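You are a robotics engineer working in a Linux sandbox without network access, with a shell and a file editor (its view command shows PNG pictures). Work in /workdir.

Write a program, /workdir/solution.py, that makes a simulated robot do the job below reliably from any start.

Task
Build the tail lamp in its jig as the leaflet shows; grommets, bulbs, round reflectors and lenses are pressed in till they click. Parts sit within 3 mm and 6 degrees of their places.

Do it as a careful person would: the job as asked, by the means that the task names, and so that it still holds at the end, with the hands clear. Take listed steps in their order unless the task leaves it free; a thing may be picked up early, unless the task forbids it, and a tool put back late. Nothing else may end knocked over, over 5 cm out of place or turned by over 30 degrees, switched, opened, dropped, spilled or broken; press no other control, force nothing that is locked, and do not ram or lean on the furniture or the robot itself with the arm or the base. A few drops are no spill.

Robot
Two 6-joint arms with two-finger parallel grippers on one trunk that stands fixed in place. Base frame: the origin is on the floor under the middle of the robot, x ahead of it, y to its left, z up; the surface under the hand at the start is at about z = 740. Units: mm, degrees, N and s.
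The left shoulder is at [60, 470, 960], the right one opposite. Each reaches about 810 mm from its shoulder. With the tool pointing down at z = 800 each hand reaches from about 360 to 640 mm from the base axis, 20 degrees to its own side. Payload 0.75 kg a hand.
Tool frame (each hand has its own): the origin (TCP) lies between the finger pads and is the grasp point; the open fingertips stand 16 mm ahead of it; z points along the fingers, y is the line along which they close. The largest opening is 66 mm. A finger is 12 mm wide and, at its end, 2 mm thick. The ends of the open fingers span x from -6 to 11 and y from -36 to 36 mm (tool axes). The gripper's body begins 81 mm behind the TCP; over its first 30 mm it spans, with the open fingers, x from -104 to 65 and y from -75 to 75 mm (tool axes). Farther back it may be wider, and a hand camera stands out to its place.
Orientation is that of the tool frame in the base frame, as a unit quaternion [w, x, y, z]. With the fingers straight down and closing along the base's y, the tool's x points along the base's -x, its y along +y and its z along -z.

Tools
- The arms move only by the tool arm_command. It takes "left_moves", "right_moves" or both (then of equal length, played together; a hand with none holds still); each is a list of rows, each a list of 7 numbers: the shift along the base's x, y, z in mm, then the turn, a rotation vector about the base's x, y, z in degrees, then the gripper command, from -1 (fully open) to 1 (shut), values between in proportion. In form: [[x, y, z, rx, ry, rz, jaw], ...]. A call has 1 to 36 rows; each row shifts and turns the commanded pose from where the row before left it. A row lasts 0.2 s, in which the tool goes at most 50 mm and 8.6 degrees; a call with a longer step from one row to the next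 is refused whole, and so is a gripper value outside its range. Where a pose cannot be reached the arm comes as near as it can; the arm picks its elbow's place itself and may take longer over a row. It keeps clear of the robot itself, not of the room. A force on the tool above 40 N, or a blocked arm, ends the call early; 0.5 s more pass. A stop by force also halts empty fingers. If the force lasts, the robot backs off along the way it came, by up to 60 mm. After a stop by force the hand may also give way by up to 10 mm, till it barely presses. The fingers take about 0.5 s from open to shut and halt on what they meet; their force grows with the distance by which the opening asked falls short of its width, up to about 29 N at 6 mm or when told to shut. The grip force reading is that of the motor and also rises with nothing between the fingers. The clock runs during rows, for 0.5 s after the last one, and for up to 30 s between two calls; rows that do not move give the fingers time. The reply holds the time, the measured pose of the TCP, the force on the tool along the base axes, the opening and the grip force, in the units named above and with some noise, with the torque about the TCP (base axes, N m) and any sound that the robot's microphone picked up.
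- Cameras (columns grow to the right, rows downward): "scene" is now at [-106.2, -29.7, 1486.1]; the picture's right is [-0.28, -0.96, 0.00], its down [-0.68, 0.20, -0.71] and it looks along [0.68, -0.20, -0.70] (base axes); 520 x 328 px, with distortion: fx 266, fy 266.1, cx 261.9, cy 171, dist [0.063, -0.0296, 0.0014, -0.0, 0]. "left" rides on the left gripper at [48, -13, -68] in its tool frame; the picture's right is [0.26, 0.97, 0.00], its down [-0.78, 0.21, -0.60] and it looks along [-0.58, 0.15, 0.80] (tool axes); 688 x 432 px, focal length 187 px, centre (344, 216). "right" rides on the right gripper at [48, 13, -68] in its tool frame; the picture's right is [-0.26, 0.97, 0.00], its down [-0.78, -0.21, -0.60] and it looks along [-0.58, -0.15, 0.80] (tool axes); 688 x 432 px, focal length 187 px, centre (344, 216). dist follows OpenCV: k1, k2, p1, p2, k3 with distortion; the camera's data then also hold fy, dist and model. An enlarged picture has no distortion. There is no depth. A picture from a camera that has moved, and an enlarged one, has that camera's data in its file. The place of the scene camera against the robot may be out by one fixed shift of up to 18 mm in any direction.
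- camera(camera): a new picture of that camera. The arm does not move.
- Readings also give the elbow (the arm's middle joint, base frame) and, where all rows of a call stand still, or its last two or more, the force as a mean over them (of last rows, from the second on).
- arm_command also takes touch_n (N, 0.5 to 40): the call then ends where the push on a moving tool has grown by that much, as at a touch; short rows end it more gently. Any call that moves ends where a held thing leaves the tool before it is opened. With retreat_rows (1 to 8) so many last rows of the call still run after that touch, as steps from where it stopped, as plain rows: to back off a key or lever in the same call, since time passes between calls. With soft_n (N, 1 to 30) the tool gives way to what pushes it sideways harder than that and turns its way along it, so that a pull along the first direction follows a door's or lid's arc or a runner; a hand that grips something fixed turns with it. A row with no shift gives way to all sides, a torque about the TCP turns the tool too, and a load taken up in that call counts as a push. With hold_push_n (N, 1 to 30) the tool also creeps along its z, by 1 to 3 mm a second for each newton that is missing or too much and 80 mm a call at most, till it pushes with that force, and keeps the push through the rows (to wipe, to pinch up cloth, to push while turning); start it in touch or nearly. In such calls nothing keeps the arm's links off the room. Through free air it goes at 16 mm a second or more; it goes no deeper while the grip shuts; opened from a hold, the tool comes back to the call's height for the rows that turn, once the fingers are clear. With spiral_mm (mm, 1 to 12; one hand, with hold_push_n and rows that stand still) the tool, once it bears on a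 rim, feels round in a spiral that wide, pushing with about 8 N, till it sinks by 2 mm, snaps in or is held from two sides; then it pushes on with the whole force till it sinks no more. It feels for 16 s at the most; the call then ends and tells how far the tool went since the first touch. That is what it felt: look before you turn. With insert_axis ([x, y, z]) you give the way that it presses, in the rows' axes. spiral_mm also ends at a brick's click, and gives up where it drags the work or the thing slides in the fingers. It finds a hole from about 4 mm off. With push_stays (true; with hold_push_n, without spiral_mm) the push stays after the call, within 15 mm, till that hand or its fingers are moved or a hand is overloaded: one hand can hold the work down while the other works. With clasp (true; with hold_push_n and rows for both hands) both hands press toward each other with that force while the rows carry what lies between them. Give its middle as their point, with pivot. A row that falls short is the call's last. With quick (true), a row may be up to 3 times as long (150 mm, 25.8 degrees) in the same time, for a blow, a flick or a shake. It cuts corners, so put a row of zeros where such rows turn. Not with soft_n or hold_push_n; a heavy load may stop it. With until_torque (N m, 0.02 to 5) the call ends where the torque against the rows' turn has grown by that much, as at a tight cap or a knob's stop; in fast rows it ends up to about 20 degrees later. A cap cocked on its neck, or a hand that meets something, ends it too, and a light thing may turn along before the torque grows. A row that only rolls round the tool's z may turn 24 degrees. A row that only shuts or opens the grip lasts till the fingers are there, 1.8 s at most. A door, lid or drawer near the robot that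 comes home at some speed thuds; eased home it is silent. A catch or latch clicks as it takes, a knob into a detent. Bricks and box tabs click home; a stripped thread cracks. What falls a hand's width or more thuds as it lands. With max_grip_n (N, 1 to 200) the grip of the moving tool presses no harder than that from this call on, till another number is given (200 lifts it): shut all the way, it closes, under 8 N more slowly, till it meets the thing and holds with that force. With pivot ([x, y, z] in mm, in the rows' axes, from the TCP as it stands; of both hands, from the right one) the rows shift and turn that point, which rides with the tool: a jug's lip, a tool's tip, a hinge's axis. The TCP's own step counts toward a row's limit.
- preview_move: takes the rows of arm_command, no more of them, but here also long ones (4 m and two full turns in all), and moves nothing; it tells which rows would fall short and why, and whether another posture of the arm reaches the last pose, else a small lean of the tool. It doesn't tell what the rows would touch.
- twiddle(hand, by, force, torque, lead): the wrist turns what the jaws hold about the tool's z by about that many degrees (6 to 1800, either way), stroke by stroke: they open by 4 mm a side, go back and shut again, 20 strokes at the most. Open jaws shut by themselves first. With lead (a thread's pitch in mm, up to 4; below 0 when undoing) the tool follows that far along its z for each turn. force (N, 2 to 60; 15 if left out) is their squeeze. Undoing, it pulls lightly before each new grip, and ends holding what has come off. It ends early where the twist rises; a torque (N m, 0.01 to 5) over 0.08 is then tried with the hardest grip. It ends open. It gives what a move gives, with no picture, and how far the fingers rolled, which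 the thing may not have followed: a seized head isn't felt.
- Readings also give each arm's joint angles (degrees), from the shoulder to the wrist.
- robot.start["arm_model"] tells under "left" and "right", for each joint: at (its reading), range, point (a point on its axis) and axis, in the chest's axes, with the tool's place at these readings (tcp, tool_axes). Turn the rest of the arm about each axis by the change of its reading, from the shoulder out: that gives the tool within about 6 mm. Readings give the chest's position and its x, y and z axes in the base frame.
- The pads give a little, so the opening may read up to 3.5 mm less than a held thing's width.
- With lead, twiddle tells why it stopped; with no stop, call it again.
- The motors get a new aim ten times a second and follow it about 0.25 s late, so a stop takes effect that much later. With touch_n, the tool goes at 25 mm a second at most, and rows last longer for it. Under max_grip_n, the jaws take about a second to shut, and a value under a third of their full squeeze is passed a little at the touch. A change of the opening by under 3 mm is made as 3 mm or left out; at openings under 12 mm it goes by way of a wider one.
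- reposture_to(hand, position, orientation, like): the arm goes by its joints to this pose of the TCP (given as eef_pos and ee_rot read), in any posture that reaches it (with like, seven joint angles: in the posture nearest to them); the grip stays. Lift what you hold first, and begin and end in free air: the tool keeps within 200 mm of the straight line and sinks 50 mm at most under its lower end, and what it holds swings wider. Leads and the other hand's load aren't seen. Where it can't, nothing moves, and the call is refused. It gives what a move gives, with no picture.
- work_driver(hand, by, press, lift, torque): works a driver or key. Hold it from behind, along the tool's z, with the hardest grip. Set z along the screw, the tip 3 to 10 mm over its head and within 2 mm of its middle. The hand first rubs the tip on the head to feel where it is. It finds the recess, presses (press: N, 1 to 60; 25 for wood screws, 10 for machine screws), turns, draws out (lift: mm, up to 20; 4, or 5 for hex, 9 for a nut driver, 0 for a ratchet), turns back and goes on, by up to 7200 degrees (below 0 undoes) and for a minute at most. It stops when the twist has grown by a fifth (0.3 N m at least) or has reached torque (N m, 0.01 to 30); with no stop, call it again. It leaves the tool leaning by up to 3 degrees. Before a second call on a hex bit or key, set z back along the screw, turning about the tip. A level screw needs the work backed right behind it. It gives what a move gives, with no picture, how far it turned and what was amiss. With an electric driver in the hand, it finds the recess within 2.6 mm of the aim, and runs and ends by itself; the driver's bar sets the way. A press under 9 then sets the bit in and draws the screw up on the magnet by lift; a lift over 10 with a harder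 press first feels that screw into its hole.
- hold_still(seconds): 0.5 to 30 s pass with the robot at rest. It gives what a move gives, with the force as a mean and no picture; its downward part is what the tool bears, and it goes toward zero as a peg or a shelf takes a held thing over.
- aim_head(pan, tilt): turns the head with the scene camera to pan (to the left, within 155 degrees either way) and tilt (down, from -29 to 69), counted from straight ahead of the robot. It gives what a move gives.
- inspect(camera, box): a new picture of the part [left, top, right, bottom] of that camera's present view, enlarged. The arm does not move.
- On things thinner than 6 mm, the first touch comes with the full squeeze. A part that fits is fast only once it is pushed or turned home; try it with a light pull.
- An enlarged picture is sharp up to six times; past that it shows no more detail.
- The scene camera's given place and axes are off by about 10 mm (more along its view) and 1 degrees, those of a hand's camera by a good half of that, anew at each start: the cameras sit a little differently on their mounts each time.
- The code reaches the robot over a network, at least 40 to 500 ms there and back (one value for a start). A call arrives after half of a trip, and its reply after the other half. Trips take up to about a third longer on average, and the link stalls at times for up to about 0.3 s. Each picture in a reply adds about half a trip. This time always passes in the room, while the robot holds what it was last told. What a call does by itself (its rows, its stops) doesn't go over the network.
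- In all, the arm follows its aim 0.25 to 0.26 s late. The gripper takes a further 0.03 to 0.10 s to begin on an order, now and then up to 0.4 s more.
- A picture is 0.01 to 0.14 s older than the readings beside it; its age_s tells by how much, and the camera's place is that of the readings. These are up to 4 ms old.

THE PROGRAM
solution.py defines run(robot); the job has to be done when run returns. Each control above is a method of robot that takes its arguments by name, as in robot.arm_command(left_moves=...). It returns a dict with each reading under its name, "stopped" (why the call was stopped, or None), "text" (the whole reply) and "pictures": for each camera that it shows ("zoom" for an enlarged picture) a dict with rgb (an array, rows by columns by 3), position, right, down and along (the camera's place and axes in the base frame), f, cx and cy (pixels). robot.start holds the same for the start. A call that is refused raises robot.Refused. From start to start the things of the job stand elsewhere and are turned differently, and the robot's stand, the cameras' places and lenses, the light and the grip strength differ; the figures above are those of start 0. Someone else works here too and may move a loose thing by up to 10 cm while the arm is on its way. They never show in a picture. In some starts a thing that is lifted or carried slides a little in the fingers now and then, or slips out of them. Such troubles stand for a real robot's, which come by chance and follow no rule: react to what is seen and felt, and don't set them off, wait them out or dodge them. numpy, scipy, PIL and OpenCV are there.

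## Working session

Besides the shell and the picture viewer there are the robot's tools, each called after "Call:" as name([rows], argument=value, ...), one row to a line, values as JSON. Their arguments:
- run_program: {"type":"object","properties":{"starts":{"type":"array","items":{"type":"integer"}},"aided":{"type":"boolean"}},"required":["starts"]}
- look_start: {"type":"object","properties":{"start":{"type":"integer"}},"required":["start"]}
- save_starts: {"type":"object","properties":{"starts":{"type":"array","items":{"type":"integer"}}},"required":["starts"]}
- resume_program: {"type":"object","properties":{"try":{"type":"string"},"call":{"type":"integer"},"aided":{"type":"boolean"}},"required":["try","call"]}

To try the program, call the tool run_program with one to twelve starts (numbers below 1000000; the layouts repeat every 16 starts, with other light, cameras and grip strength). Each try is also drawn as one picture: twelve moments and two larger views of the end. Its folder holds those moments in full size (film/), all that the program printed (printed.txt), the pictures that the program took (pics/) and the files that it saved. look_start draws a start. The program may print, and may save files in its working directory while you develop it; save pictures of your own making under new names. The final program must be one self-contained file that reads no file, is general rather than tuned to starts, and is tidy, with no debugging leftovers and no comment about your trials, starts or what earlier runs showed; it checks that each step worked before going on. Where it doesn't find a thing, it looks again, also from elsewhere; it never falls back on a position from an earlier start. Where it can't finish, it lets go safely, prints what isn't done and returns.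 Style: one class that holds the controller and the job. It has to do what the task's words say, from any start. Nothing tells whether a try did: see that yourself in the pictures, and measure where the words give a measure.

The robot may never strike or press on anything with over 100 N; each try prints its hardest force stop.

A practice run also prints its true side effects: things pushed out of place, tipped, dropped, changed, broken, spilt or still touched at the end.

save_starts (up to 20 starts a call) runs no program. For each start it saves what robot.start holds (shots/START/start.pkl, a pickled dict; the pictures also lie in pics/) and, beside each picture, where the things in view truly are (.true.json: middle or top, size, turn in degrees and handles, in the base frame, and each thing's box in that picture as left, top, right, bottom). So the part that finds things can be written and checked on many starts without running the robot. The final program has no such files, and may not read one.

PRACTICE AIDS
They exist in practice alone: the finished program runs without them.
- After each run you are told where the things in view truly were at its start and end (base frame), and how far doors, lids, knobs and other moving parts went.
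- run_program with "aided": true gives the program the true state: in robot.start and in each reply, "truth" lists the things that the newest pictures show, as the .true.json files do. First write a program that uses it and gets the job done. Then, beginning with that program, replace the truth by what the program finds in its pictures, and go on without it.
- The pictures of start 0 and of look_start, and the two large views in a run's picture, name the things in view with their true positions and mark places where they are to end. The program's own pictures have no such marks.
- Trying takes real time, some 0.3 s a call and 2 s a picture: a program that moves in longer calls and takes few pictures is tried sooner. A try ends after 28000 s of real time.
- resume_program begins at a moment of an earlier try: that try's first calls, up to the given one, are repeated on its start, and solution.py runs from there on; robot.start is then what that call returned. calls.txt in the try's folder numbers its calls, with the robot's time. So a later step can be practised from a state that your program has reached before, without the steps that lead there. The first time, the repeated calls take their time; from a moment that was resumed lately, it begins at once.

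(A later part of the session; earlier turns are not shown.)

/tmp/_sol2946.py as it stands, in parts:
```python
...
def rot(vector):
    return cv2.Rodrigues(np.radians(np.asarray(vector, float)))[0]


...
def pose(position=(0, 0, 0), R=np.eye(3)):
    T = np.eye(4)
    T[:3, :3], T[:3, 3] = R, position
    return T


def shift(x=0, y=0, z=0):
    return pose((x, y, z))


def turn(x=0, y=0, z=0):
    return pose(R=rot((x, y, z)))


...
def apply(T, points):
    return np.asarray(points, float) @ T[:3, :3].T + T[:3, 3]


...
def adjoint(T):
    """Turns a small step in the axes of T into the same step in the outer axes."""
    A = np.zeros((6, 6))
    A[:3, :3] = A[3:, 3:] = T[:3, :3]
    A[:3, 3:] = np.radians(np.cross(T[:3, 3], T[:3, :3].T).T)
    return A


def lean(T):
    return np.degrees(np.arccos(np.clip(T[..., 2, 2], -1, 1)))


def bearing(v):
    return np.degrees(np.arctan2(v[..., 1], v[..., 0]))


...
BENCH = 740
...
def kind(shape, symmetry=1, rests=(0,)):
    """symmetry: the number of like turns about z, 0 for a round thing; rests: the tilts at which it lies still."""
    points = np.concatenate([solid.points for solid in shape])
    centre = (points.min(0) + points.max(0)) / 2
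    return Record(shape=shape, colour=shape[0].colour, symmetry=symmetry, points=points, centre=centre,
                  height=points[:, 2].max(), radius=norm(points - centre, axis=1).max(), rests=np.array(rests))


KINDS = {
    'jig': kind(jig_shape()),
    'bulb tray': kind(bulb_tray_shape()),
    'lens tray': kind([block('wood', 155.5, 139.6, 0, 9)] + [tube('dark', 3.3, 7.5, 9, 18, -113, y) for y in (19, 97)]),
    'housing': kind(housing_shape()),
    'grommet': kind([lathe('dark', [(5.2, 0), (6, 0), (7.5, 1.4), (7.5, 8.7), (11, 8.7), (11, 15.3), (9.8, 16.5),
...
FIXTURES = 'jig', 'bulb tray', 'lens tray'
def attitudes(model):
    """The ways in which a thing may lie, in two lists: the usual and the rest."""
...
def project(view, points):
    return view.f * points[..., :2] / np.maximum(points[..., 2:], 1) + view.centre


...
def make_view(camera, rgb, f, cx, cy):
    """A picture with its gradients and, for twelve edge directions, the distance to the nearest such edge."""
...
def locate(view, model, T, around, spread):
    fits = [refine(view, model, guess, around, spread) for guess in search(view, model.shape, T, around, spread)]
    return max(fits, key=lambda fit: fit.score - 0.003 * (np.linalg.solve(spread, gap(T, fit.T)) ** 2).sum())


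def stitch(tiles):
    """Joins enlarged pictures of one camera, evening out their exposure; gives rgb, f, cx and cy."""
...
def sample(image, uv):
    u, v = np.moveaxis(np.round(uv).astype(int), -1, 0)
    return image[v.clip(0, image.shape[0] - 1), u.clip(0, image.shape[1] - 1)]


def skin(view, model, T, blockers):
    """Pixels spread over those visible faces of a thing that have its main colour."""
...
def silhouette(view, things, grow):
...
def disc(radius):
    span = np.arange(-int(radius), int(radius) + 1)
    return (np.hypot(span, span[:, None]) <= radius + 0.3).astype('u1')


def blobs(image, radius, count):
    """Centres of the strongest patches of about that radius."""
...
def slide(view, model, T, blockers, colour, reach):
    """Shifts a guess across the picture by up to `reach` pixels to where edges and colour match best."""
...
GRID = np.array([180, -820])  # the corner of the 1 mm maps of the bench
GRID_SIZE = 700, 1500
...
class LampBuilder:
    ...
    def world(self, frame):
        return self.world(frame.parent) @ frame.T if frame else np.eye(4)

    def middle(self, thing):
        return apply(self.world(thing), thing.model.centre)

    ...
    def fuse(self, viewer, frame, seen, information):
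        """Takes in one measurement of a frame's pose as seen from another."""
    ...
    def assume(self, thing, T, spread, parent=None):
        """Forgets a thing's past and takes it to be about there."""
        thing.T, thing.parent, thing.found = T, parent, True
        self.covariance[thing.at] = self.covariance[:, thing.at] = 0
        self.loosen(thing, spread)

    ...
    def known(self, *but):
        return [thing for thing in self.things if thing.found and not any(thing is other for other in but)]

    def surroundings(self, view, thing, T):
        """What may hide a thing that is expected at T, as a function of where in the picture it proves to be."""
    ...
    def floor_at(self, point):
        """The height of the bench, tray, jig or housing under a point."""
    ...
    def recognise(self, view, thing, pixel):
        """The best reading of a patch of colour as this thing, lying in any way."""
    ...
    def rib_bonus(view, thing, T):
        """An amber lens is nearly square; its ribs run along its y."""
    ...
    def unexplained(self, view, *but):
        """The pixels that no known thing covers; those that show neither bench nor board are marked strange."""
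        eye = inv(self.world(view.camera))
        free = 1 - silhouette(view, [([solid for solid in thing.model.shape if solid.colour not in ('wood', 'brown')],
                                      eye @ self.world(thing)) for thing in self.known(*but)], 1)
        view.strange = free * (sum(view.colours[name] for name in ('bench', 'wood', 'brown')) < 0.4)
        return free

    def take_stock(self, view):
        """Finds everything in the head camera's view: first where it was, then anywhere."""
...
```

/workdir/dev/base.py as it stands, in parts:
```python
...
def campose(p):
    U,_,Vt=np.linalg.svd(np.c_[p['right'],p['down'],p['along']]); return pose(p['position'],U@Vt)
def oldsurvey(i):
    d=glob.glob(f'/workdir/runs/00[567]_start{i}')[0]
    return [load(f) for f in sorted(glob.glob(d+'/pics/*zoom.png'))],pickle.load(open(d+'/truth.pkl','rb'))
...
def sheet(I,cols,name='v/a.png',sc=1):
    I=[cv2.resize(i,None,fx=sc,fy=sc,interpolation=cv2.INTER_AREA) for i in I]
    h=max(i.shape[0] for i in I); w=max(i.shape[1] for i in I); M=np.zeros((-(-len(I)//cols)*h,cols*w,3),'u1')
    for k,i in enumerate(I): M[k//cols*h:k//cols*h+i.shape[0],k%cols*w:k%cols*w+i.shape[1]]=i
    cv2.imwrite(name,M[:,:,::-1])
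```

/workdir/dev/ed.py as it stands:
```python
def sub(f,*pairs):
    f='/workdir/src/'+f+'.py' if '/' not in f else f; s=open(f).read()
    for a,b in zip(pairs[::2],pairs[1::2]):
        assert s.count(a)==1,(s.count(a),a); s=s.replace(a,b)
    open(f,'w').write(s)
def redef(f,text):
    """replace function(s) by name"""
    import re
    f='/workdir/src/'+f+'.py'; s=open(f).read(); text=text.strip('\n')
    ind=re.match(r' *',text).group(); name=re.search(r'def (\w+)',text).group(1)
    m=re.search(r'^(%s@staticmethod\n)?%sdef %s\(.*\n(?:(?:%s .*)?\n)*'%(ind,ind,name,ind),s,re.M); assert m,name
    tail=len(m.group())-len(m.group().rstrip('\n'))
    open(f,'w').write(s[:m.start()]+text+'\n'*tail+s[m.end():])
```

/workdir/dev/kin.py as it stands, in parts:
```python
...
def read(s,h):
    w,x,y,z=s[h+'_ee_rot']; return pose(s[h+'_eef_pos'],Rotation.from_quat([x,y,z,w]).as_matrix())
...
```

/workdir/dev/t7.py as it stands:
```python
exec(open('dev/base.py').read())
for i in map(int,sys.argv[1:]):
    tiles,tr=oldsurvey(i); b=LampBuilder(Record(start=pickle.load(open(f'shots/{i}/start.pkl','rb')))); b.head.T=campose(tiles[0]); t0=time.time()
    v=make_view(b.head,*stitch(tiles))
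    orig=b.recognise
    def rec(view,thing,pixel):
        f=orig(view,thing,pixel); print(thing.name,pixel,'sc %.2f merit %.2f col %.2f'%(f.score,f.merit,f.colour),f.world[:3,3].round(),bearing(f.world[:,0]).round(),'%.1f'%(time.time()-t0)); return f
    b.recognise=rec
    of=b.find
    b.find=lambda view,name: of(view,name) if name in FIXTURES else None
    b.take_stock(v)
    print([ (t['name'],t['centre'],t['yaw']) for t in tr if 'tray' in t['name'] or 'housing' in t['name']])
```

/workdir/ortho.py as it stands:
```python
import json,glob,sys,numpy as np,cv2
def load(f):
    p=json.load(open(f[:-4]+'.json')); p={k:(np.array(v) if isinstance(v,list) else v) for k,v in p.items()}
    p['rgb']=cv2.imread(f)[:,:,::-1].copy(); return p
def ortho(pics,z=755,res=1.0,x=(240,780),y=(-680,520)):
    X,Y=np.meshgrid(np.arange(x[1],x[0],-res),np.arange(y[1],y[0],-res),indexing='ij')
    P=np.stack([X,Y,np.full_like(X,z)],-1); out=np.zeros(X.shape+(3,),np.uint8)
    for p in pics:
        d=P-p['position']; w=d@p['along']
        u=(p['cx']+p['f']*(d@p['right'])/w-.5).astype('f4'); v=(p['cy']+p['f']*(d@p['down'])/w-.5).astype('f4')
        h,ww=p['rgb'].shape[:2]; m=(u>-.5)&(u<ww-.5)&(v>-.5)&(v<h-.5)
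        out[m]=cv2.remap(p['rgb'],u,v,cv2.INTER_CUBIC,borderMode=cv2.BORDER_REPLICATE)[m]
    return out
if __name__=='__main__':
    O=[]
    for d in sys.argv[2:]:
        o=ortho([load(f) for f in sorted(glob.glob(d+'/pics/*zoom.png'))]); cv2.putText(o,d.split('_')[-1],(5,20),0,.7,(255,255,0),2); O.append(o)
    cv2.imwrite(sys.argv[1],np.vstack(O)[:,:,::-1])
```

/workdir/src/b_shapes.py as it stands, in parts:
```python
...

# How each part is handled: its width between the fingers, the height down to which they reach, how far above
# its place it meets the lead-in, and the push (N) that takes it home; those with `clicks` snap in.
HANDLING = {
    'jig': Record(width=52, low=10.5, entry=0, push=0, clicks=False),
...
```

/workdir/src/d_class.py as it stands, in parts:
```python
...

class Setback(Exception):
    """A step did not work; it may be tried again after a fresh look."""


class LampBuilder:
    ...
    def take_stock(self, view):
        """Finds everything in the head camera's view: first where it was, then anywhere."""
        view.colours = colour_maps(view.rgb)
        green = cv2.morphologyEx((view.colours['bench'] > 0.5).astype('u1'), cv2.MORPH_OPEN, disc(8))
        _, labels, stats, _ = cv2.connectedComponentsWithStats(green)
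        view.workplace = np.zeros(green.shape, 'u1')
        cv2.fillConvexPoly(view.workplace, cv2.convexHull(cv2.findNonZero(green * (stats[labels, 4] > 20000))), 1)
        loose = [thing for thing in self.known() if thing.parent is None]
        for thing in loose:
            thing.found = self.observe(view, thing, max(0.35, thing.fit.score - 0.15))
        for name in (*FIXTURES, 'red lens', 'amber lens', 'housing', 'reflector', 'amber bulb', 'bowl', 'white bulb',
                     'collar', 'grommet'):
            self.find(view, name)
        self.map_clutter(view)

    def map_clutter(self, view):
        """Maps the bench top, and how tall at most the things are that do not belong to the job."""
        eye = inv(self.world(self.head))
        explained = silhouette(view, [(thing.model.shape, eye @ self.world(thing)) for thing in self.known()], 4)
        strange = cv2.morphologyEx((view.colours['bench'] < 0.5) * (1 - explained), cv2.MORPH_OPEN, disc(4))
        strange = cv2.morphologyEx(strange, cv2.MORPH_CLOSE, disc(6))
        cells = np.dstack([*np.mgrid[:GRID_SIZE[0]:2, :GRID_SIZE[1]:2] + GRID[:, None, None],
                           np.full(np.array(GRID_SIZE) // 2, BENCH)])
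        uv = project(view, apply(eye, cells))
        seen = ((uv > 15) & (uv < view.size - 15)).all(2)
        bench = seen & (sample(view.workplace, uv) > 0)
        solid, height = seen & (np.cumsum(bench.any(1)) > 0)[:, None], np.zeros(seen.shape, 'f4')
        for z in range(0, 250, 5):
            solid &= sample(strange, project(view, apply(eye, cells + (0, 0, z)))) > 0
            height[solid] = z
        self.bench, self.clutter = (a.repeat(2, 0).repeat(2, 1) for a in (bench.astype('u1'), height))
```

```bash
cd /workdir && python3 - <<'EOF'
exec(open('dev/ed.py').read())
redef('d_class','''
    def find(self, view, name):
        """Looks all over the head camera's view for the missing things of one kind."""
        model, tried = KINDS[name], []
        missing = [thing for thing in self.things if thing.name == name and not thing.found]

        def plausible(fit):
            return fit.score > 0.3 and fit.merit > (0.15 if name in FIXTURES else 0.3) and all(
                norm(apply(fit.world, model.centre) - self.middle(other)) > 0.8 * model.radius
                for other in self.known() if other.model.colour == model.colour)

        while missing:
            colour = view.colours[model.colour] * view.workplace * self.unexplained(view)
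            if model.radius < 40:
                bulk = cv2.morphologyEx(cv2.dilate(view.strange, disc(2)), cv2.MORPH_OPEN, np.ones((75, 75), 'u1'))
                colour *= 1 - bulk
            radius = 0.75 * model.radius * view.f / 930
            for pixel in blobs(colour, radius, len(missing) + (3 if model.radius > 40 else 7)):
                if all(norm(pixel - fit.pixel) > 0.3 * radius for fit in tried):
                    tried.append(self.recognise(view, missing[0], pixel))
                    tried[-1].pixel = pixel
                    if plausible(tried[-1]) and tried[-1].merit > 0.7 and tried[-1].spill < 0.15:
                        break
            fits = [fit for fit in tried if plausible(fit)]
            if not fits:
                return
            fit, thing = max(fits, key=lambda option: option.merit), missing.pop(0)
            if name in FIXTURES:
                level = shift(*fit.world[:2, 3], BENCH) @ turn(z=bearing(fit.world[:, 0]))
                self.assume(thing, level, [30, 30, 0.2, 0.05, 0.05, 10])
            else:
                self.assume(thing, fit.world, [20, 20, 3, 2 * fit.tilt, 2 * fit.tilt, 10])
            self.fuse(self.head, thing, fit.T, fit.information)
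            thing.fit = fit
''')
EOF
python3 dev/t7.py 0 3 1 4 & python3 dev/t7.py 5 6 7 8 > v/o2; wait; cat v/o2
```

```text
jig [937.5 433.5] sc 0.73 merit 1.11 col 0.82 [ 411. -142.  742.] 174.0 3.2
bulb tray [1387.  314.] sc 0.68 merit 0.99 col 0.90 [ 449. -438.  742.] -0.0 4.4
lens tray [1387.  314.] sc 0.64 merit 0.79 col 0.89 [ 447. -437.  742.] 179.0 5.1
lens tray [499. 425.] sc 0.63 merit 0.49 col 0.43 [310. 156. 741.] 0.0 5.8
lens tray [1609.  388.] sc 0.33 merit 0.39 col 0.70 [ 351. -448.  747.] -91.0 6.3
lens tray [277. 203.] sc 0.31 merit 0.26 col 0.38 [438. 287. 745.] -180.0 6.9
[('lamp housing', [520.0, 169.0, 764.0], -89.0)]
jig [958. 310.] sc 0.68 merit 1.04 col 0.84 [489. -44. 741.] -90.0 2.9
bulb tray [1277.5  305.5] sc 0.66 merit 0.93 col 0.78 [ 448. -339.  743.] -0.0 3.9
lens tray [1277.5  305.5] sc 0.56 merit 0.71 col 0.90 [ 446. -339.  742.] 180.0 4.5
lens tray [449.5 305.5] sc 0.44 merit 0.51 col 0.68 [448. 256. 743.] 0.0 5.1
lens tray [1061.5  269.5] sc 0.26 merit 0.36 col 0.76 [ 446. -288.  742.] 180.0 5.9
lens tray [1493.5  377.5] sc 0.26 merit 0.34 col 0.71 [ 369. -410.  744.] -90.0 6.6
[('lamp housing', [581.0, 319.0, 764.0], 91.0)]
jig [896.5 194.5] sc 0.66 merit 0.98 col 0.80 [604. -20. 741.] -90.0 2.2
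bulb tray [1172.5  220.5] sc 0.62 merit 0.90 col 0.84 [ 565. -317.  743.] 0.0 3.3
lens tray [1172.5  186.5] sc 0.58 merit 0.73 col 0.89 [ 564. -320.  742.] 180.0 3.8
lens tray [390.5 254.5] sc 0.48 merit 0.44 col 0.39 [491. 275. 746.] 1.0 4.3
lens tray [220.5  16.5] sc 0.37 merit 0.26 col 0.30 [762. 413. 741.] -88.0 4.6
lens tray [1036.5   16.5] sc 0.29 merit 0.39 col 0.76 [ 630. -319.  744.] -179.0 5.1
[('lamp housing', [628.0, 277.0, 764.0], -88.0)]
jig [764.5 224.5] sc 0.68 merit 1.00 col 0.76 [576.  22. 741.] -14.0 3.0
bulb tray [1189.  136.] sc 0.62 merit 0.92 col 0.86 [ 555. -306.  743.] 0.0 4.2
lens tray [1189.  136.] sc 0.59 merit 0.76 col 0.93 [ 555. -307.  741.] -180.0 5.0
lens tray [331. 292.] sc 0.44 merit 0.41 col 0.42 [485. 283. 745.] -180.0 5.7
lens tray [1384.  292.] sc 0.41 merit 0.53 col 0.82 [ 507. -308.  741.] -180.0 6.4
[('lamp housing', [633.0, 269.0, 764.0], -89.0)]
jig [714.5 324.5] sc 0.74 merit 1.04 col 0.77 [496.  15. 742.] 179.0 2.8
bulb tray [1206.5  322.5] sc 0.62 merit 0.93 col 0.92 [ 444. -335.  743.] 0.0 3.8
lens tray [1206.5  322.5] sc 0.55 merit 0.72 col 0.93 [ 440. -338.  743.] 0.0 4.5
lens tray [356.5 390.5] sc 0.41 merit 0.41 col 0.49 [400. 259. 741.] -180.0 5.0
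lens tray [1410.5  356.5] sc 0.23 merit 0.35 col 0.78 [ 391. -390.  744.] 0.0 5.7
lens tray [560.5 356.5] sc 0.57 merit 0.53 col 0.40 [445. 261. 740.] 180.0 6.3
[('lamp housing', [528.0, 270.0, 764.0], -90.0)]
jig [965.5 321.5] sc 0.67 merit 1.01 col 0.83 [473. -47. 742.] -91.0 3.1
bulb tray [1277.5  341.5] sc 0.69 merit 1.01 col 0.88 [ 439. -344.  742.] -1.0 4.1
lens tray [1277.5  341.5] sc 0.62 merit 0.77 col 0.90 [ 437. -344.  742.] 179.0 4.9
lens tray [1493.5  377.5] sc 0.24 merit 0.31 col 0.68 [ 436. -436.  742.] -1.0 5.5
lens tray [341.5 413.5] sc 0.60 merit 0.50 col 0.27 [447. 252. 742.] 179.0 6.1
lens tray [1097.5  197.5] sc 0.38 merit 0.53 col 0.87 [ 436. -324.  743.] -1.0 6.6
[('lamp housing', [528.0, 270.0, 764.0], -90.0)]
jig [853.5 321.5] sc 0.78 merit 1.16 col 0.83 [494. -89. 742.] 175.0 2.3
bulb tray [1277.5  305.5] sc 0.70 merit 1.06 col 0.95 [ 440. -330.  741.] 2.0 3.3
lens tray [1276.  314.] sc 0.64 merit 0.82 col 0.95 [ 438. -328.  742.] 2.0 4.0
lens tray [314. 425.] sc 0.56 merit 0.46 col 0.27 [446. 264. 741.] -176.0 4.5
lens tray [1498.  388.] sc 0.22 merit 0.33 col 0.75 [ 426. -394.  745.] -88.0 5.0
lens tray [536. 351.] sc 0.44 merit 0.35 col 0.34 [351. 257. 745.] -176.0 5.4
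[('lamp housing', [540.0, 277.0, 764.0], -86.0)]
jig [1087.  420.] sc 0.77 merit 1.15 col 0.85 [ 429. -156.  740.] -12.0 2.7
bulb tray [1424.5  322.5] sc 0.63 merit 0.94 col 0.90 [ 392. -428.  743.] 1.0 3.7
lens tray [1423.  331.] sc 0.56 merit 0.71 col 0.91 [ 392. -429.  742.] -180.0 4.4
lens tray [1462.  565.] sc 0.47 merit 0.53 col 0.83 [ 330. -430.  741.] 0.0 4.9
lens tray [448. 565.] sc 0.66 merit 0.46 col 0.43 [266. 155. 741.] 9.0 5.3
lens tray [1657.  409.] sc 0.43 merit 0.51 col 0.79 [ 358. -431.  740.] 1.0 5.9
[('lamp housing', [489.0, 192.0, 764.0], -81.0)]
```

```bash
cd /workdir && python3 - <<'EOF'
exec(open('dev/ed.py').read())
sub('d_class','''            colour = view.colours[model.colour] * view.workplace * self.unexplained(view)
            if model.radius < 40:''','''            colour = view.colours[model.colour] * view.workplace * self.unexplained(view)
            if model.colour == 'wood':
                colour += 0.8 * view.strange * view.workplace
            elif model.radius < 40:''')
EOF
python3 dev/t7.py 0 3 1 4 & python3 dev/t7.py 5 6 7 8 > v/o2; wait; cat v/o2
```

```text
jig [937.5 433.5] sc 0.73 merit 1.11 col 0.82 [ 411. -142.  742.] 174.0 3.4
bulb tray [1424.  314.] sc 0.68 merit 1.00 col 0.90 [ 449. -438.  742.] -0.0 4.6
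lens tray [1424.  314.] sc 0.63 merit 0.78 col 0.90 [ 447. -437.  742.] -1.0 5.4
lens tray [536. 351.] sc 0.60 merit 0.53 col 0.30 [428. 173. 742.] 90.0 6.0
lens tray [906.  18.] sc 0.84 merit 0.47 col 0.00 [ 811. -119.  741.] -77.0 6.5
lens tray [1609.  462.] sc 0.49 merit 0.46 col 0.61 [ 337. -435.  742.] -0.0 7.1
[('lamp housing', [520.0, 169.0, 764.0], -89.0)]
jig [958. 310.] sc 0.68 merit 1.04 col 0.84 [489. -44. 741.] -90.0 3.2
bulb tray [1277.5  305.5] sc 0.66 merit 0.93 col 0.78 [ 448. -339.  743.] -0.0 4.6
lens tray [449.5 305.5] sc 0.44 merit 0.51 col 0.68 [448. 256. 743.] 0.0 5.4
lens tray [1277.5  305.5] sc 0.56 merit 0.71 col 0.90 [ 446. -339.  742.] 180.0 6.2
lens tray [233.5 269.5] sc 0.32 merit 0.30 col 0.46 [428. 337. 746.] -90.0 6.9
lens tray [1097.5  161.5] sc 0.51 merit 0.67 col 0.90 [ 444. -340.  743.] 180.0 7.7
[('lamp housing', [581.0, 319.0, 764.0], 91.0)]
jig [896.5 194.5] sc 0.66 merit 0.98 col 0.80 [604. -20. 741.] -90.0 2.9
bulb tray [1172.5  220.5] sc 0.62 merit 0.90 col 0.84 [ 565. -317.  743.] 0.0 3.8
lens tray [1172.5  186.5] sc 0.58 merit 0.73 col 0.89 [ 564. -320.  742.] 180.0 4.4
lens tray [424.5 220.5] sc 0.45 merit 0.43 col 0.43 [494. 276. 746.] -179.0 4.9
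lens tray [1036.5   16.5] sc 0.29 merit 0.39 col 0.76 [ 630. -319.  744.] -179.0 5.4
lens tray [492.5  16.5] sc 0.35 merit 0.22 col 0.19 [674. 302. 744.] 92.0 5.9
[('lamp housing', [628.0, 277.0, 764.0], -88.0)]
jig [764.5 224.5] sc 0.68 merit 1.00 col 0.76 [576.  22. 741.] -14.0 3.2
bulb tray [1228.  175.] sc 0.60 merit 0.88 col 0.85 [ 556. -306.  743.] 0.0 4.4
lens tray [1189.  175.] sc 0.59 merit 0.76 col 0.92 [ 555. -308.  742.] -180.0 5.1
lens tray [370. 214.] sc 0.44 merit 0.42 col 0.46 [489. 284. 742.] -179.0 5.6
lens tray [526.  19.] sc 0.36 merit 0.25 col 0.24 [605. 153. 746.] 77.0 6.1
lens tray [1384.  331.] sc 0.41 merit 0.53 col 0.81 [ 506. -308.  743.] -179.0 6.6
[('lamp housing', [633.0, 269.0, 764.0], -89.0)]
jig [714.5 324.5] sc 0.74 merit 1.04 col 0.77 [496.  15. 742.] 179.0 2.7
bulb tray [1240.5  322.5] sc 0.61 merit 0.92 col 0.93 [ 444. -335.  743.] 0.0 3.7
lens tray [1240.5  322.5] sc 0.56 merit 0.71 col 0.89 [ 444. -339.  740.] -180.0 4.3
lens tray [424.5 322.5] sc 0.55 merit 0.48 col 0.33 [444. 258. 745.] 0.0 4.8
lens tray [220.5 356.5] sc 0.37 merit 0.38 col 0.51 [368. 306. 740.] -90.0 5.3
lens tray [1070.5  186.5] sc 0.53 merit 0.69 col 0.89 [ 442. -338.  742.] 180.0 5.8
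[('lamp housing', [528.0, 270.0, 764.0], -90.0)]
jig [965.5 321.5] sc 0.67 merit 1.01 col 0.83 [473. -47. 742.] -91.0 3.0
bulb tray [1313.5  341.5] sc 0.68 merit 1.00 col 0.88 [ 439. -344.  742.] -1.0 4.5
lens tray [1313.5  341.5] sc 0.62 merit 0.77 col 0.90 [ 437. -344.  742.] 179.0 5.4
lens tray [413.5 341.5] sc 0.59 merit 0.49 col 0.24 [446. 253. 741.] -1.0 6.1
lens tray [1133.5  197.5] sc 0.62 merit 0.79 col 0.90 [ 436. -344.  742.] 179.0 6.9
lens tray [881.5  17.5] sc 0.75 merit 0.40 col 0.01 [ 790. -145.  743.] -95.0 7.5
[('lamp housing', [528.0, 270.0, 764.0], -90.0)]
jig [853.5 321.5] sc 0.78 merit 1.16 col 0.83 [494. -89. 742.] 175.0 2.7
bulb tray [1277.5  305.5] sc 0.70 merit 1.06 col 0.95 [ 440. -330.  741.] 2.0 3.7
lens tray [1276.  314.] sc 0.64 merit 0.82 col 0.95 [ 438. -328.  742.] 2.0 4.4
lens tray [425. 314.] sc 0.41 merit 0.33 col 0.37 [355. 253. 742.] -175.0 4.9
lens tray [203. 277.] sc 0.36 merit 0.29 col 0.31 [441. 344. 742.] -176.0 5.3
lens tray [1498.  388.] sc 0.22 merit 0.33 col 0.75 [ 426. -394.  745.] -88.0 5.9
[('lamp housing', [540.0, 277.0, 764.0], -86.0)]
jig [1087.  420.] sc 0.77 merit 1.15 col 0.85 [ 429. -156.  740.] -12.0 2.7
bulb tray [1462.5  360.5] sc 0.64 merit 0.94 col 0.90 [ 392. -428.  743.] 1.0 3.7
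lens tray [1423.  331.] sc 0.54 merit 0.70 col 0.91 [ 391. -430.  742.] 0.0 4.3
lens tray [526. 370.] sc 0.69 merit 0.57 col 0.26 [398. 177. 742.] -171.0 4.8
lens tray [1501.  565.] sc 0.46 merit 0.53 col 0.84 [ 334. -430.  742.] 0.0 5.3
lens tray [370. 565.] sc 0.82 merit 0.52 col 0.32 [308. 162. 741.] 9.0 5.8
[('lamp housing', [489.0, 192.0, 764.0], -81.0)]
```

```bash
cd /workdir && python3 - <<'EOF'
exec(open('dev/ed.py').read())
redef('d_class','''
    def judge(self, view, thing, W, around):
        """Fits a thing's outline near a guessed pose and rates the result by edges, colour and the way it lies."""
        model, eye, fixture = thing.model, self.world(view.camera), thing.name in FIXTURES
        tilt, side = 5 if 1 < lean(W) < 179 else 1, 1 + 0.03 * model.radius
        spread = adjoint(inv(W) @ pose(apply(W, model.centre))) * [side, side, 8 if fixture else 3, tilt, tilt, 5]
        fit = locate(view, model, inv(eye) @ W, around, spread)
        fit.world, fit.tilt, scale = self.grounded(view, thing, eye @ fit.T), tilt, view.f / fit.T[2, 3]
        patch = skin(view, model, fit.T, around(fit.T))
        fit.colour = np.r_[sample(view.colours[model.colour], patch), 0].mean(dtype=float)
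        inner, outer = (silhouette(view, [(model.shape, fit.T)], mm * scale) for mm in (1, 5))
        fit.spill = 0 if fixture else np.r_[view.strange[outer > inner], 0].mean()
        fit.merit = ((fit.score - 0.25) * np.sqrt(fit.length / scale / model.radius / 8) + 0.4 * fit.colour
                     - 0.6 * fit.spill + likelihood(model, fit.world) + self.rib_bonus(view, thing, fit.T))
        return fit

    def grounded(self, view, thing, W):
        """Shifts a pose along the line of sight till the thing stands on what is under it."""
        centre, points = apply(W, thing.model.centre), apply(W, thing.model.points)
        ray = centre - self.world(view.camera)[:3, 3]
        ray, low = ray / ray[2], points[:, 2].min()
        floor = BENCH if thing.name in FIXTURES else self.floor_at(centre + ray * (BENCH + 9 - low))
        return pose(ray * (floor - low)) @ W

    def recognise(self, view, thing, pixel):
        """The best reading of a patch of colour as this thing, lying in any way."""
        model, eye = thing.model, self.world(view.camera)
        sighted = apply(eye, 500 * np.r_[(pixel - view.centre) / view.f, 1])
        best, around = Record(merit=-9), None
        for group in attitudes(model):
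            guesses = []
            for R in group:
                heart = apply(R, model.centre if model.radius > 40 else model.shape[0].centre)
                T = inv(eye) @ self.grounded(view, thing, pose(sighted - heart) @ R)
                around, size = around or self.surroundings(view, thing, T), model.radius * view.f / T[2, 3]
                score, T = slide(view, model, T, around(T), view.colours[model.colour], 0.4 * size)
                guesses.append((score + likelihood(model, R), eye @ T))
            for _, W in sorted(guesses, key=lambda guess: -guess[0])[:5]:
                fit = self.judge(view, thing, self.grounded(view, thing, W), around)
                best = max(best, fit, key=lambda option: option.merit)
            if best.score > 0.7 and best.spill < 0.1 and thing.name != 'reflector':
                break
        return best

    def find_board(self, view, thing):
        """Looks for the jig or a tray: a rectangle of its colour with the bench round it."""
        uv = project(view, apply(inv(self.world(view.camera)), cells(4, BENCH + 9)))
        own, green = (((uv > 0) & (uv < view.size)).all(2) * sample(view.colours[name] * view.workplace, uv).astype('f4')
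                      for name in (thing.model.colour, 'bench'))
        around, half = np.mgrid[-60:61, -60:61, :1].T[0].transpose(1, 0, 2) * 4, np.ptp(thing.model.points, axis=0) / 2
        scores, yaws, fits = [], range(0, 180, 3), []
        for yaw in yaws:
            beyond = (abs(around @ rot([0, 0, yaw])) - half)[..., :2].max(2)
            inside, rim = np.float32(beyond < 0), np.float32(abs(beyond - 8) < 8)
            scores.append(cv2.filter2D(own - 3 * green, -1, inside / inside.sum())
                          + cv2.filter2D(green - own, -1, rim / rim.sum()))
        best = np.max(scores, axis=0)
        for other in self.known():
            if other.name in FIXTURES:
                best[norm(cells(4, 0)[..., :2] - self.middle(other)[:2], axis=2) < 150] = -9
        for _ in range(2):
            i, j = np.unravel_index(best.argmax(), best.shape)
            for yaw in yaws[np.argmax([score[i, j] for score in scores])] + np.array([0, 180]):
                W = pose(cells(4, BENCH)[i, j]) @ turn(z=yaw) @ shift(*-thing.model.centre[:2])
                around = self.surroundings(view, thing, inv(self.world(view.camera)) @ W)
                fits += [self.judge(view, thing, W, around)] * int(best[i, j] > 0.6)
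            cv2.circle(best, (int(j), int(i)), 45, -9, -1)
        if fits:
            thing.fit = fit = max(fits, key=lambda option: option.merit)
            level = shift(*fit.world[:2, 3], BENCH) @ turn(z=bearing(fit.world[:, 0]))
            self.assume(thing, level, [30, 30, 0.2, 0.05, 0.05, 10])
            self.fuse(view.camera, thing, fit.T, fit.information)
''')
redef('d_class','''
    def find(self, view, name):
        """Looks all over the head camera's view for the missing parts of one kind."""
        model, tried = KINDS[name], []
        missing = [thing for thing in self.things if thing.name == name and not thing.found]

        def plausible(fit):
            return fit.score > 0.3 and fit.merit > 0.3 and all(
                norm(apply(fit.world, model.centre) - self.middle(other)) > 0.8 * model.radius
                for other in self.known() if other.model.colour == model.colour)

        while missing:
            colour = view.colours[model.colour] * view.workplace * self.unexplained(view)
            if model.radius < 40:
                bulk = cv2.morphologyEx(cv2.dilate(view.strange, disc(2)), cv2.MORPH_OPEN, np.ones((75, 75), 'u1'))
                colour *= 1 - bulk
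            radius = 0.75 * model.radius * view.f / 930
            for pixel in blobs(colour, radius, len(missing) + (2 if model.radius > 40 else 7)):
                if all(norm(pixel - fit.pixel) > 0.3 * radius for fit in tried):
                    tried.append(self.recognise(view, missing[0], pixel))
                    tried[-1].pixel = pixel
                    if plausible(tried[-1]) and tried[-1].merit > 0.7 and tried[-1].spill < 0.15:
                        break
            fits = [fit for fit in tried if plausible(fit)]
            if not fits:
                return
            thing = missing.pop(0)
            thing.fit = fit = max(fits, key=lambda option: option.merit)
            self.assume(thing, fit.world, [20, 20, 3, 2 * fit.tilt, 2 * fit.tilt, 10])
            self.fuse(view.camera, thing, fit.T, fit.information)
''')
sub('d_class','''        for name in (*FIXTURES, 'red lens', 'amber lens', 'housing', 'reflector', 'amber bulb', 'bowl', 'white bulb',
                     'collar', 'grommet'):
''','''        for thing in (self.jig, *self.trays):
            if not thing.found:
                self.find_board(view, thing)
        for name in ('red lens', 'amber lens', 'housing', 'reflector', 'amber bulb', 'bowl', 'white bulb', 'collar',
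                     'grommet'):
''','''        cells = np.dstack([*np.mgrid[:GRID_SIZE[0]:2, :GRID_SIZE[1]:2] + GRID[:, None, None],
                           np.full(np.array(GRID_SIZE) // 2, BENCH)])
        uv = project(view, apply(eye, cells))
''','''        uv = project(view, apply(eye, cells(2, BENCH)))
''','cells + (0, 0, z)','cells(2, BENCH + z)','''

class Setback''','''

def cells(pitch, z):
    """The points of a map of the bench, at that pitch and height."""
    x, y = np.mgrid[:GRID_SIZE[0]:pitch, :GRID_SIZE[1]:pitch]
    return np.dstack([x + GRID[0], y + GRID[1], 0 * x + z])


class Setback''')
sub('b_shapes','''

# How each part is handled''','''

def likelihood(model, W):
    """A bonus for standing upright, and a penalty for a tilt at which the thing could not lie by itself."""
    return 0.05 * (lean(W) < 8) - 0.012 * np.clip(abs(lean(W) - model.rests).min() - 5, 0, 15)


# How each part is handled''')
EOF
cat > dev/t7.py <<'EOF'
exec(open('dev/base.py').read())
for i in map(int,sys.argv[1:]):
    tiles,tr=oldsurvey(i); b=LampBuilder(Record(start=pickle.load(open(f'shots/{i}/start.pkl','rb')))); b.head.T=campose(tiles[0]); t0=time.time()
    v=make_view(b.head,*stitch(tiles))
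    b.find=lambda view,name: None
    b.take_stock(v)
    print(i,*['%s %s %.0f sc %.2f m %.2f|'%(x.name[:4],x.T[:2,3].round(),bearing(x.T[:,0]),x.fit.score,x.fit.merit) for x in b.known()],[ (t['centre'][:2],t['yaw']) for t in tr if 'housing' in t['name']],'%.1f'%(time.time()-t0))
EOF
python3 dev/t7.py 0 1 2 3 4 5 6 7 & python3 dev/t7.py 8 9 10 11 12 13 14 15 > v/o2; wait; cat v/o2
```

```text
0 [([520.0, 169.0], -89.0)] 3.3
1 [([628.0, 277.0], -88.0)] 2.3
2 [([585.0, 200.0], -86.0)] 2.3
3 [([581.0, 319.0], 91.0)] 2.7
4 [([633.0, 269.0], -89.0)] 2.9
5 [([528.0, 270.0], -90.0)] 2.6
6 [([528.0, 270.0], -90.0)] 2.5
7 [([540.0, 277.0], -86.0)] 3.4
8 [([489.0, 192.0], -81.0)] 2.5
9 [([574.0, 243.0], -97.0)] 2.6
10 [([564.0, 281.0], -97.0)] 2.3
11 [([672.0, 287.0], 101.0)] 2.2
12 [([602.0, 269.0], -8.0)] 2.6
13 [([587.0, 254.0], -92.0)] 3.0
14 [([596.0, 168.0], -91.0)] 2.7
15 [([548.0, 227.0], -87.0)] 2.5Traceback (most recent call last):
  File "<stdin>", line 2, in <module>
  File "<string>", line 11, in redef
AssertionError: judge
```

```bash
cd /workdir && sed -i 's/def redef(f,text):/def redef(f,text,name=None):/; s/name=re.search(r.def (\\w+).,text).group(1)/name=name or re.search(r"def (\\w+)",text).group(1)/' dev/ed.py && python3 - <<'EOF'
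exec(open('dev/ed.py').read())
redef('d_class','''
    def judge(self, view, thing, W, around):
        """Fits a thing's outline near a guessed pose and rates the result by edges, colour and the way it lies."""
        model, eye, fixture = thing.model, self.world(view.camera), thing.name in FIXTURES
        tilt, side = 5 if 1 < lean(W) < 179 else 1, 1 + 0.03 * model.radius
        spread = adjoint(inv(W) @ pose(apply(W, model.centre))) * [side, side, 8 if fixture else 3, tilt, tilt, 5]
        fit = locate(view, model, inv(eye) @ W, around, spread)
        fit.world, fit.tilt, scale = self.grounded(view, thing, eye @ fit.T), tilt, view.f / fit.T[2, 3]
        patch = skin(view, model, fit.T, around(fit.T))
        fit.colour = np.r_[sample(view.colours[model.colour], patch), 0].mean(dtype=float)
        inner, outer = (silhouette(view, [(model.shape, fit.T)], mm * scale) for mm in (1, 5))
        fit.spill = 0 if fixture else np.r_[view.strange[outer > inner], 0].mean()
        fit.merit = ((fit.score - 0.25) * np.sqrt(fit.length / scale / model.radius / 8) + 0.4 * fit.colour
                     - 0.6 * fit.spill + likelihood(model, fit.world) + self.rib_bonus(view, thing, fit.T))
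        return fit

    def grounded(self, view, thing, W):
        """Shifts a pose along the line of sight till the thing stands on what is under it."""
        centre, points = apply(W, thing.model.centre), apply(W, thing.model.points)
        ray = centre - self.world(view.camera)[:3, 3]
        ray, low = ray / ray[2], points[:, 2].min()
        floor = BENCH if thing.name in FIXTURES else self.floor_at(centre + ray * (BENCH + 9 - low))
        return pose(ray * (floor - low)) @ W

    def recognise(self, view, thing, pixel):
        """The best reading of a patch of colour as this thing, lying in any way."""
        model, eye = thing.model, self.world(view.camera)
        sighted = apply(eye, 500 * np.r_[(pixel - view.centre) / view.f, 1])
        best, around = Record(merit=-9), None
        for group in attitudes(model):
            guesses = []
            for R in group:
                heart = apply(R, model.centre if model.radius > 40 else model.shape[0].centre)
                T = inv(eye) @ self.grounded(view, thing, pose(sighted - heart) @ R)
                around, size = around or self.surroundings(view, thing, T), model.radius * view.f / T[2, 3]
                score, T = slide(view, model, T, around(T), view.colours[model.colour], 0.4 * size)
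                guesses.append((score + likelihood(model, R), eye @ T))
            for _, W in sorted(guesses, key=lambda guess: -guess[0])[:5]:
                fit = self.judge(view, thing, self.grounded(view, thing, W), around)
                best = max(best, fit, key=lambda option: option.merit)
            if best.score > 0.7 and best.spill < 0.1 and thing.name != 'reflector':
                break
        return best

    def find_board(self, view, thing):
        """Looks for the jig or a tray: a rectangle of its colour with the bench round it."""
        uv = project(view, apply(inv(self.world(view.camera)), cells(4, BENCH + 9)))
        own, green = (((uv > 0) & (uv < view.size)).all(2) * sample(view.colours[name] * view.workplace, uv).astype('f4')
                      for name in (thing.model.colour, 'bench'))
        near, half = np.moveaxis(np.mgrid[-240:241:4, -240:241:4], 0, 2), np.ptp(thing.model.points[:, :2], axis=0) / 2
        scores, yaws, fits = [], range(0, 180, 3), []
        for yaw in yaws:
            beyond = (abs(near @ rot([0, 0, yaw])[:2, :2]) - half).max(2)
            inside, rim = np.float32(beyond < 0), np.float32(abs(beyond - 8) < 8)
            scores.append(cv2.filter2D(own - 3 * green, -1, inside / inside.sum())
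                          + cv2.filter2D(green - own, -1, rim / rim.sum()))
        best = np.max(scores, axis=0)
        for other in self.known():
            if other.name in FIXTURES:
                best[norm(cells(4, 0)[..., :2] - self.middle(other)[:2], axis=2) < 150] = -9
        for _ in range(2):
            i, j = np.unravel_index(best.argmax(), best.shape)
            for yaw in yaws[np.argmax([score[i, j] for score in scores])] + np.array([0, 180]):
                W = pose(cells(4, BENCH)[i, j]) @ turn(z=yaw) @ shift(*-thing.model.centre[:2])
                around = self.surroundings(view, thing, inv(self.world(view.camera)) @ W)
                fits += [self.judge(view, thing, W, around)] * int(best[i, j] > 0.6)
            cv2.circle(best, (int(j), int(i)), 45, -9, -1)
        if fits:
            thing.fit = fit = max(fits, key=lambda option: option.merit)
            level = shift(*fit.world[:2, 3], BENCH) @ turn(z=bearing(fit.world[:, 0]))
            self.assume(thing, level, [30, 30, 0.2, 0.05, 0.05, 10])
            self.fuse(view.camera, thing, fit.T, fit.information)
''','recognise')
redef('d_class','''
    def find(self, view, name):
        """Looks all over the head camera's view for the missing parts of one kind."""
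        model, tried = KINDS[name], []
        missing = [thing for thing in self.things if thing.name == name and not thing.found]

        def plausible(fit):
            return fit.score > 0.3 and fit.merit > 0.3 and all(
                norm(apply(fit.world, model.centre) - self.middle(other)) > 0.8 * model.radius
                for other in self.known() if other.model.colour == model.colour)

        while missing:
            colour = view.colours[model.colour] * view.workplace * self.unexplained(view)
            if model.radius < 40:
                bulk = cv2.morphologyEx(cv2.dilate(view.strange, disc(2)), cv2.MORPH_OPEN, np.ones((75, 75), 'u1'))
                colour *= 1 - bulk
            radius = 0.75 * model.radius * view.f / 930
            for pixel in blobs(colour, radius, len(missing) + (2 if model.radius > 40 else 7)):
                if all(norm(pixel - fit.pixel) > 0.3 * radius for fit in tried):
                    tried.append(self.recognise(view, missing[0], pixel))
                    tried[-1].pixel = pixel
                    if plausible(tried[-1]) and tried[-1].merit > 0.7 and tried[-1].spill < 0.15:
                        break
            fits = [fit for fit in tried if plausible(fit)]
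            if not fits:
                return
            thing = missing.pop(0)
            thing.fit = fit = max(fits, key=lambda option: option.merit)
            self.assume(thing, fit.world, [20, 20, 3, 2 * fit.tilt, 2 * fit.tilt, 10])
            self.fuse(view.camera, thing, fit.T, fit.information)
''')
sub('d_class','''        for name in (*FIXTURES, 'red lens', 'amber lens', 'housing', 'reflector', 'amber bulb', 'bowl', 'white bulb',
                     'collar', 'grommet'):
''','''        for thing in (self.jig, *self.trays):
            if not thing.found:
                self.find_board(view, thing)
        for name in ('red lens', 'amber lens', 'housing', 'reflector', 'amber bulb', 'bowl', 'white bulb', 'collar',
                     'grommet'):
''','''        cells = np.dstack([*np.mgrid[:GRID_SIZE[0]:2, :GRID_SIZE[1]:2] + GRID[:, None, None],
                           np.full(np.array(GRID_SIZE) // 2, BENCH)])
        uv = project(view, apply(eye, cells))
''','''        uv = project(view, apply(eye, cells(2, BENCH)))
''','cells + (0, 0, z)','cells(2, BENCH + z)','''

class Setback''','''

def cells(pitch, z):
    """The points of a map of the bench, at that pitch and height."""
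    x, y = np.mgrid[:GRID_SIZE[0]:pitch, :GRID_SIZE[1]:pitch]
    return np.dstack([x + GRID[0], y + GRID[1], 0 * x + z])


class Setback''')
sub('b_shapes','''

# How each part is handled''','''

def likelihood(model, W):
    """A bonus for standing upright, and a penalty for a tilt at which the thing could not lie by itself."""
    return 0.05 * (lean(W) < 8) - 0.012 * np.clip(abs(lean(W) - model.rests).min() - 5, 0, 15)


# How each part is handled''')
EOF
python3 dev/t7.py 0 1 2 3 4 5 6 7 & python3 dev/t7.py 8 9 10 11 12 13 14 15 > v/o2; wait; cat v/o2
```

```text
0 jig [ 424. -147.] 174 sc 0.72 m 1.09| bulb [ 449. -436.] -0 sc 0.68 m 1.00| lens [447. 161.] -180 sc 0.85 m 0.79| [([520.0, 169.0], -89.0)] 6.3
1 jig [609. -21.] -90 sc 0.70 m 1.06| bulb [ 566. -321.] 0 sc 0.60 m 0.87| lens [567. 282.] 2 sc 0.60 m 0.51| [([628.0, 277.0], -88.0)] 6.3
2 jig [429. -82.] -5 sc 0.77 m 1.18| bulb [ 435. -428.] -2 sc 0.65 m 0.95| lens [460. 162.] 179 sc 0.61 m 0.64| [([585.0, 200.0], -86.0)] 6.0
3 jig [493. -39.] -90 sc 0.68 m 1.06| bulb [ 448. -338.] -0 sc 0.65 m 0.93| lens [452. 261.] -0 sc 0.46 m 0.53| [([581.0, 319.0], 91.0)] 6.3
4 jig [580.  21.] -14 sc 0.65 m 0.97| bulb [ 555. -306.] 0 sc 0.62 m 0.92| lens [558. 289.] 1 sc 0.62 m 0.54| [([633.0, 269.0], -89.0)] 6.7
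5 jig [507.  11.] 179 sc 0.73 m 1.05| bulb [ 442. -337.] 0 sc 0.62 m 0.93| lens [445. 263.] 180 sc 0.58 m 0.54| [([528.0, 270.0], -90.0)] 6.3
6 jig [489. -45.] -91 sc 0.67 m 1.03| bulb [ 440. -343.] -1 sc 0.69 m 1.01| lens [451. 256.] 179 sc 0.61 m 0.52| [([528.0, 270.0], -90.0)] 5.7
7 jig [506. -80.] 175 sc 0.77 m 1.16| bulb [ 440. -326.] 2 sc 0.70 m 1.06| lens [451. 270.] -176 sc 0.61 m 0.52| [([540.0, 277.0], -86.0)] 6.0
8 jig [ 424. -151.] -12 sc 0.74 m 1.13| bulb [ 394. -429.] 0 sc 0.63 m 0.93| lens [403. 180.] 9 sc 0.68 m 0.57| [([489.0, 192.0], -81.0)] 7.4
9 jig [479. -46.] -1 sc 0.78 m 1.21| bulb [ 424. -388.] -0 sc 0.71 m 1.01| lens [449. 210.] 0 sc 0.57 m 0.51| [([574.0, 243.0], -97.0)] 7.3
10 jig [440. -31.] -0 sc 0.75 m 1.14| bulb [ 454. -313.] 3 sc 0.63 m 0.92| lens [440. 281.] 2 sc 0.44 m 0.42| [([564.0, 281.0], -97.0)] 6.0
11 jig [539. -33.] 171 sc 0.74 m 1.11| bulb [ 545. -320.] 0 sc 0.58 m 0.84| lens [539. 284.] 2 sc 0.48 m 0.47| [([672.0, 287.0], 101.0)] 6.3
12 jig [ 445. -100.] -167 sc 0.74 m 1.15| bulb [ 442. -372.] 1 sc 0.64 m 0.95| lens [444. 234.] 174 sc 0.53 m 0.52| [([602.0, 269.0], -8.0)] 7.0
13 jig [ 522. -105.] 176 sc 0.77 m 1.13| bulb [ 442. -338.] -1 sc 0.63 m 0.95| lens [451. 261.] 179 sc 0.53 m 0.51| [([587.0, 254.0], -92.0)] 6.6
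14 jig [478. -97.] 14 sc 0.71 m 1.10| bulb [ 493. -432.] 1 sc 0.69 m 1.00| lens [502. 167.] 179 sc 0.74 m 0.71| [([596.0, 168.0], -91.0)] 5.5
15 jig [516. -84.] 8 sc 0.64 m 0.99| bulb [ 458. -362.] -0 sc 0.62 m 0.87| lens [481. 239.] 3 sc 0.62 m 0.53| [([548.0, 227.0], -87.0)] 6.1
```

```bash
cd /workdir && cat > dev/t8.py <<'EOF'
exec(open('dev/base.py').read())
I=[]
for i in map(int,sys.argv[1:]):
    tiles,tr=oldsurvey(i); b=LampBuilder(Record(start=pickle.load(open(f'shots/{i}/start.pkl','rb')))); b.head.T=campose(tiles[0]); t0=time.time()
    v=make_view(b.head,*stitch(tiles))
    b.find=lambda view,name: None
    b.take_stock(v)
    W=b.trays[1].T
    if abs(bearing(W[:,0]))>90: W=W@turn(z=180)
    x,y=np.mgrid[180:-180:-.5,180:-180:-.5]; P=np.dstack([x,y,0*x+9])
    uv=project(v,apply(inv(b.head.T)@W,P)).astype('f4'); im=cv2.remap(v.rgb,uv,None,cv2.INTER_CUBIC)
    for k in range(-150,151,50): cv2.line(im,(360-2*k,0),(360-2*k,720),(0,0,255),1); cv2.line(im,(0,360-2*k),(720,360-2*k),(0,0,255),1)
    I.append(im)
sheet(I,2)
EOF
python3 dev/t8.py 0 3 10 11
```

```text
(no output)
```

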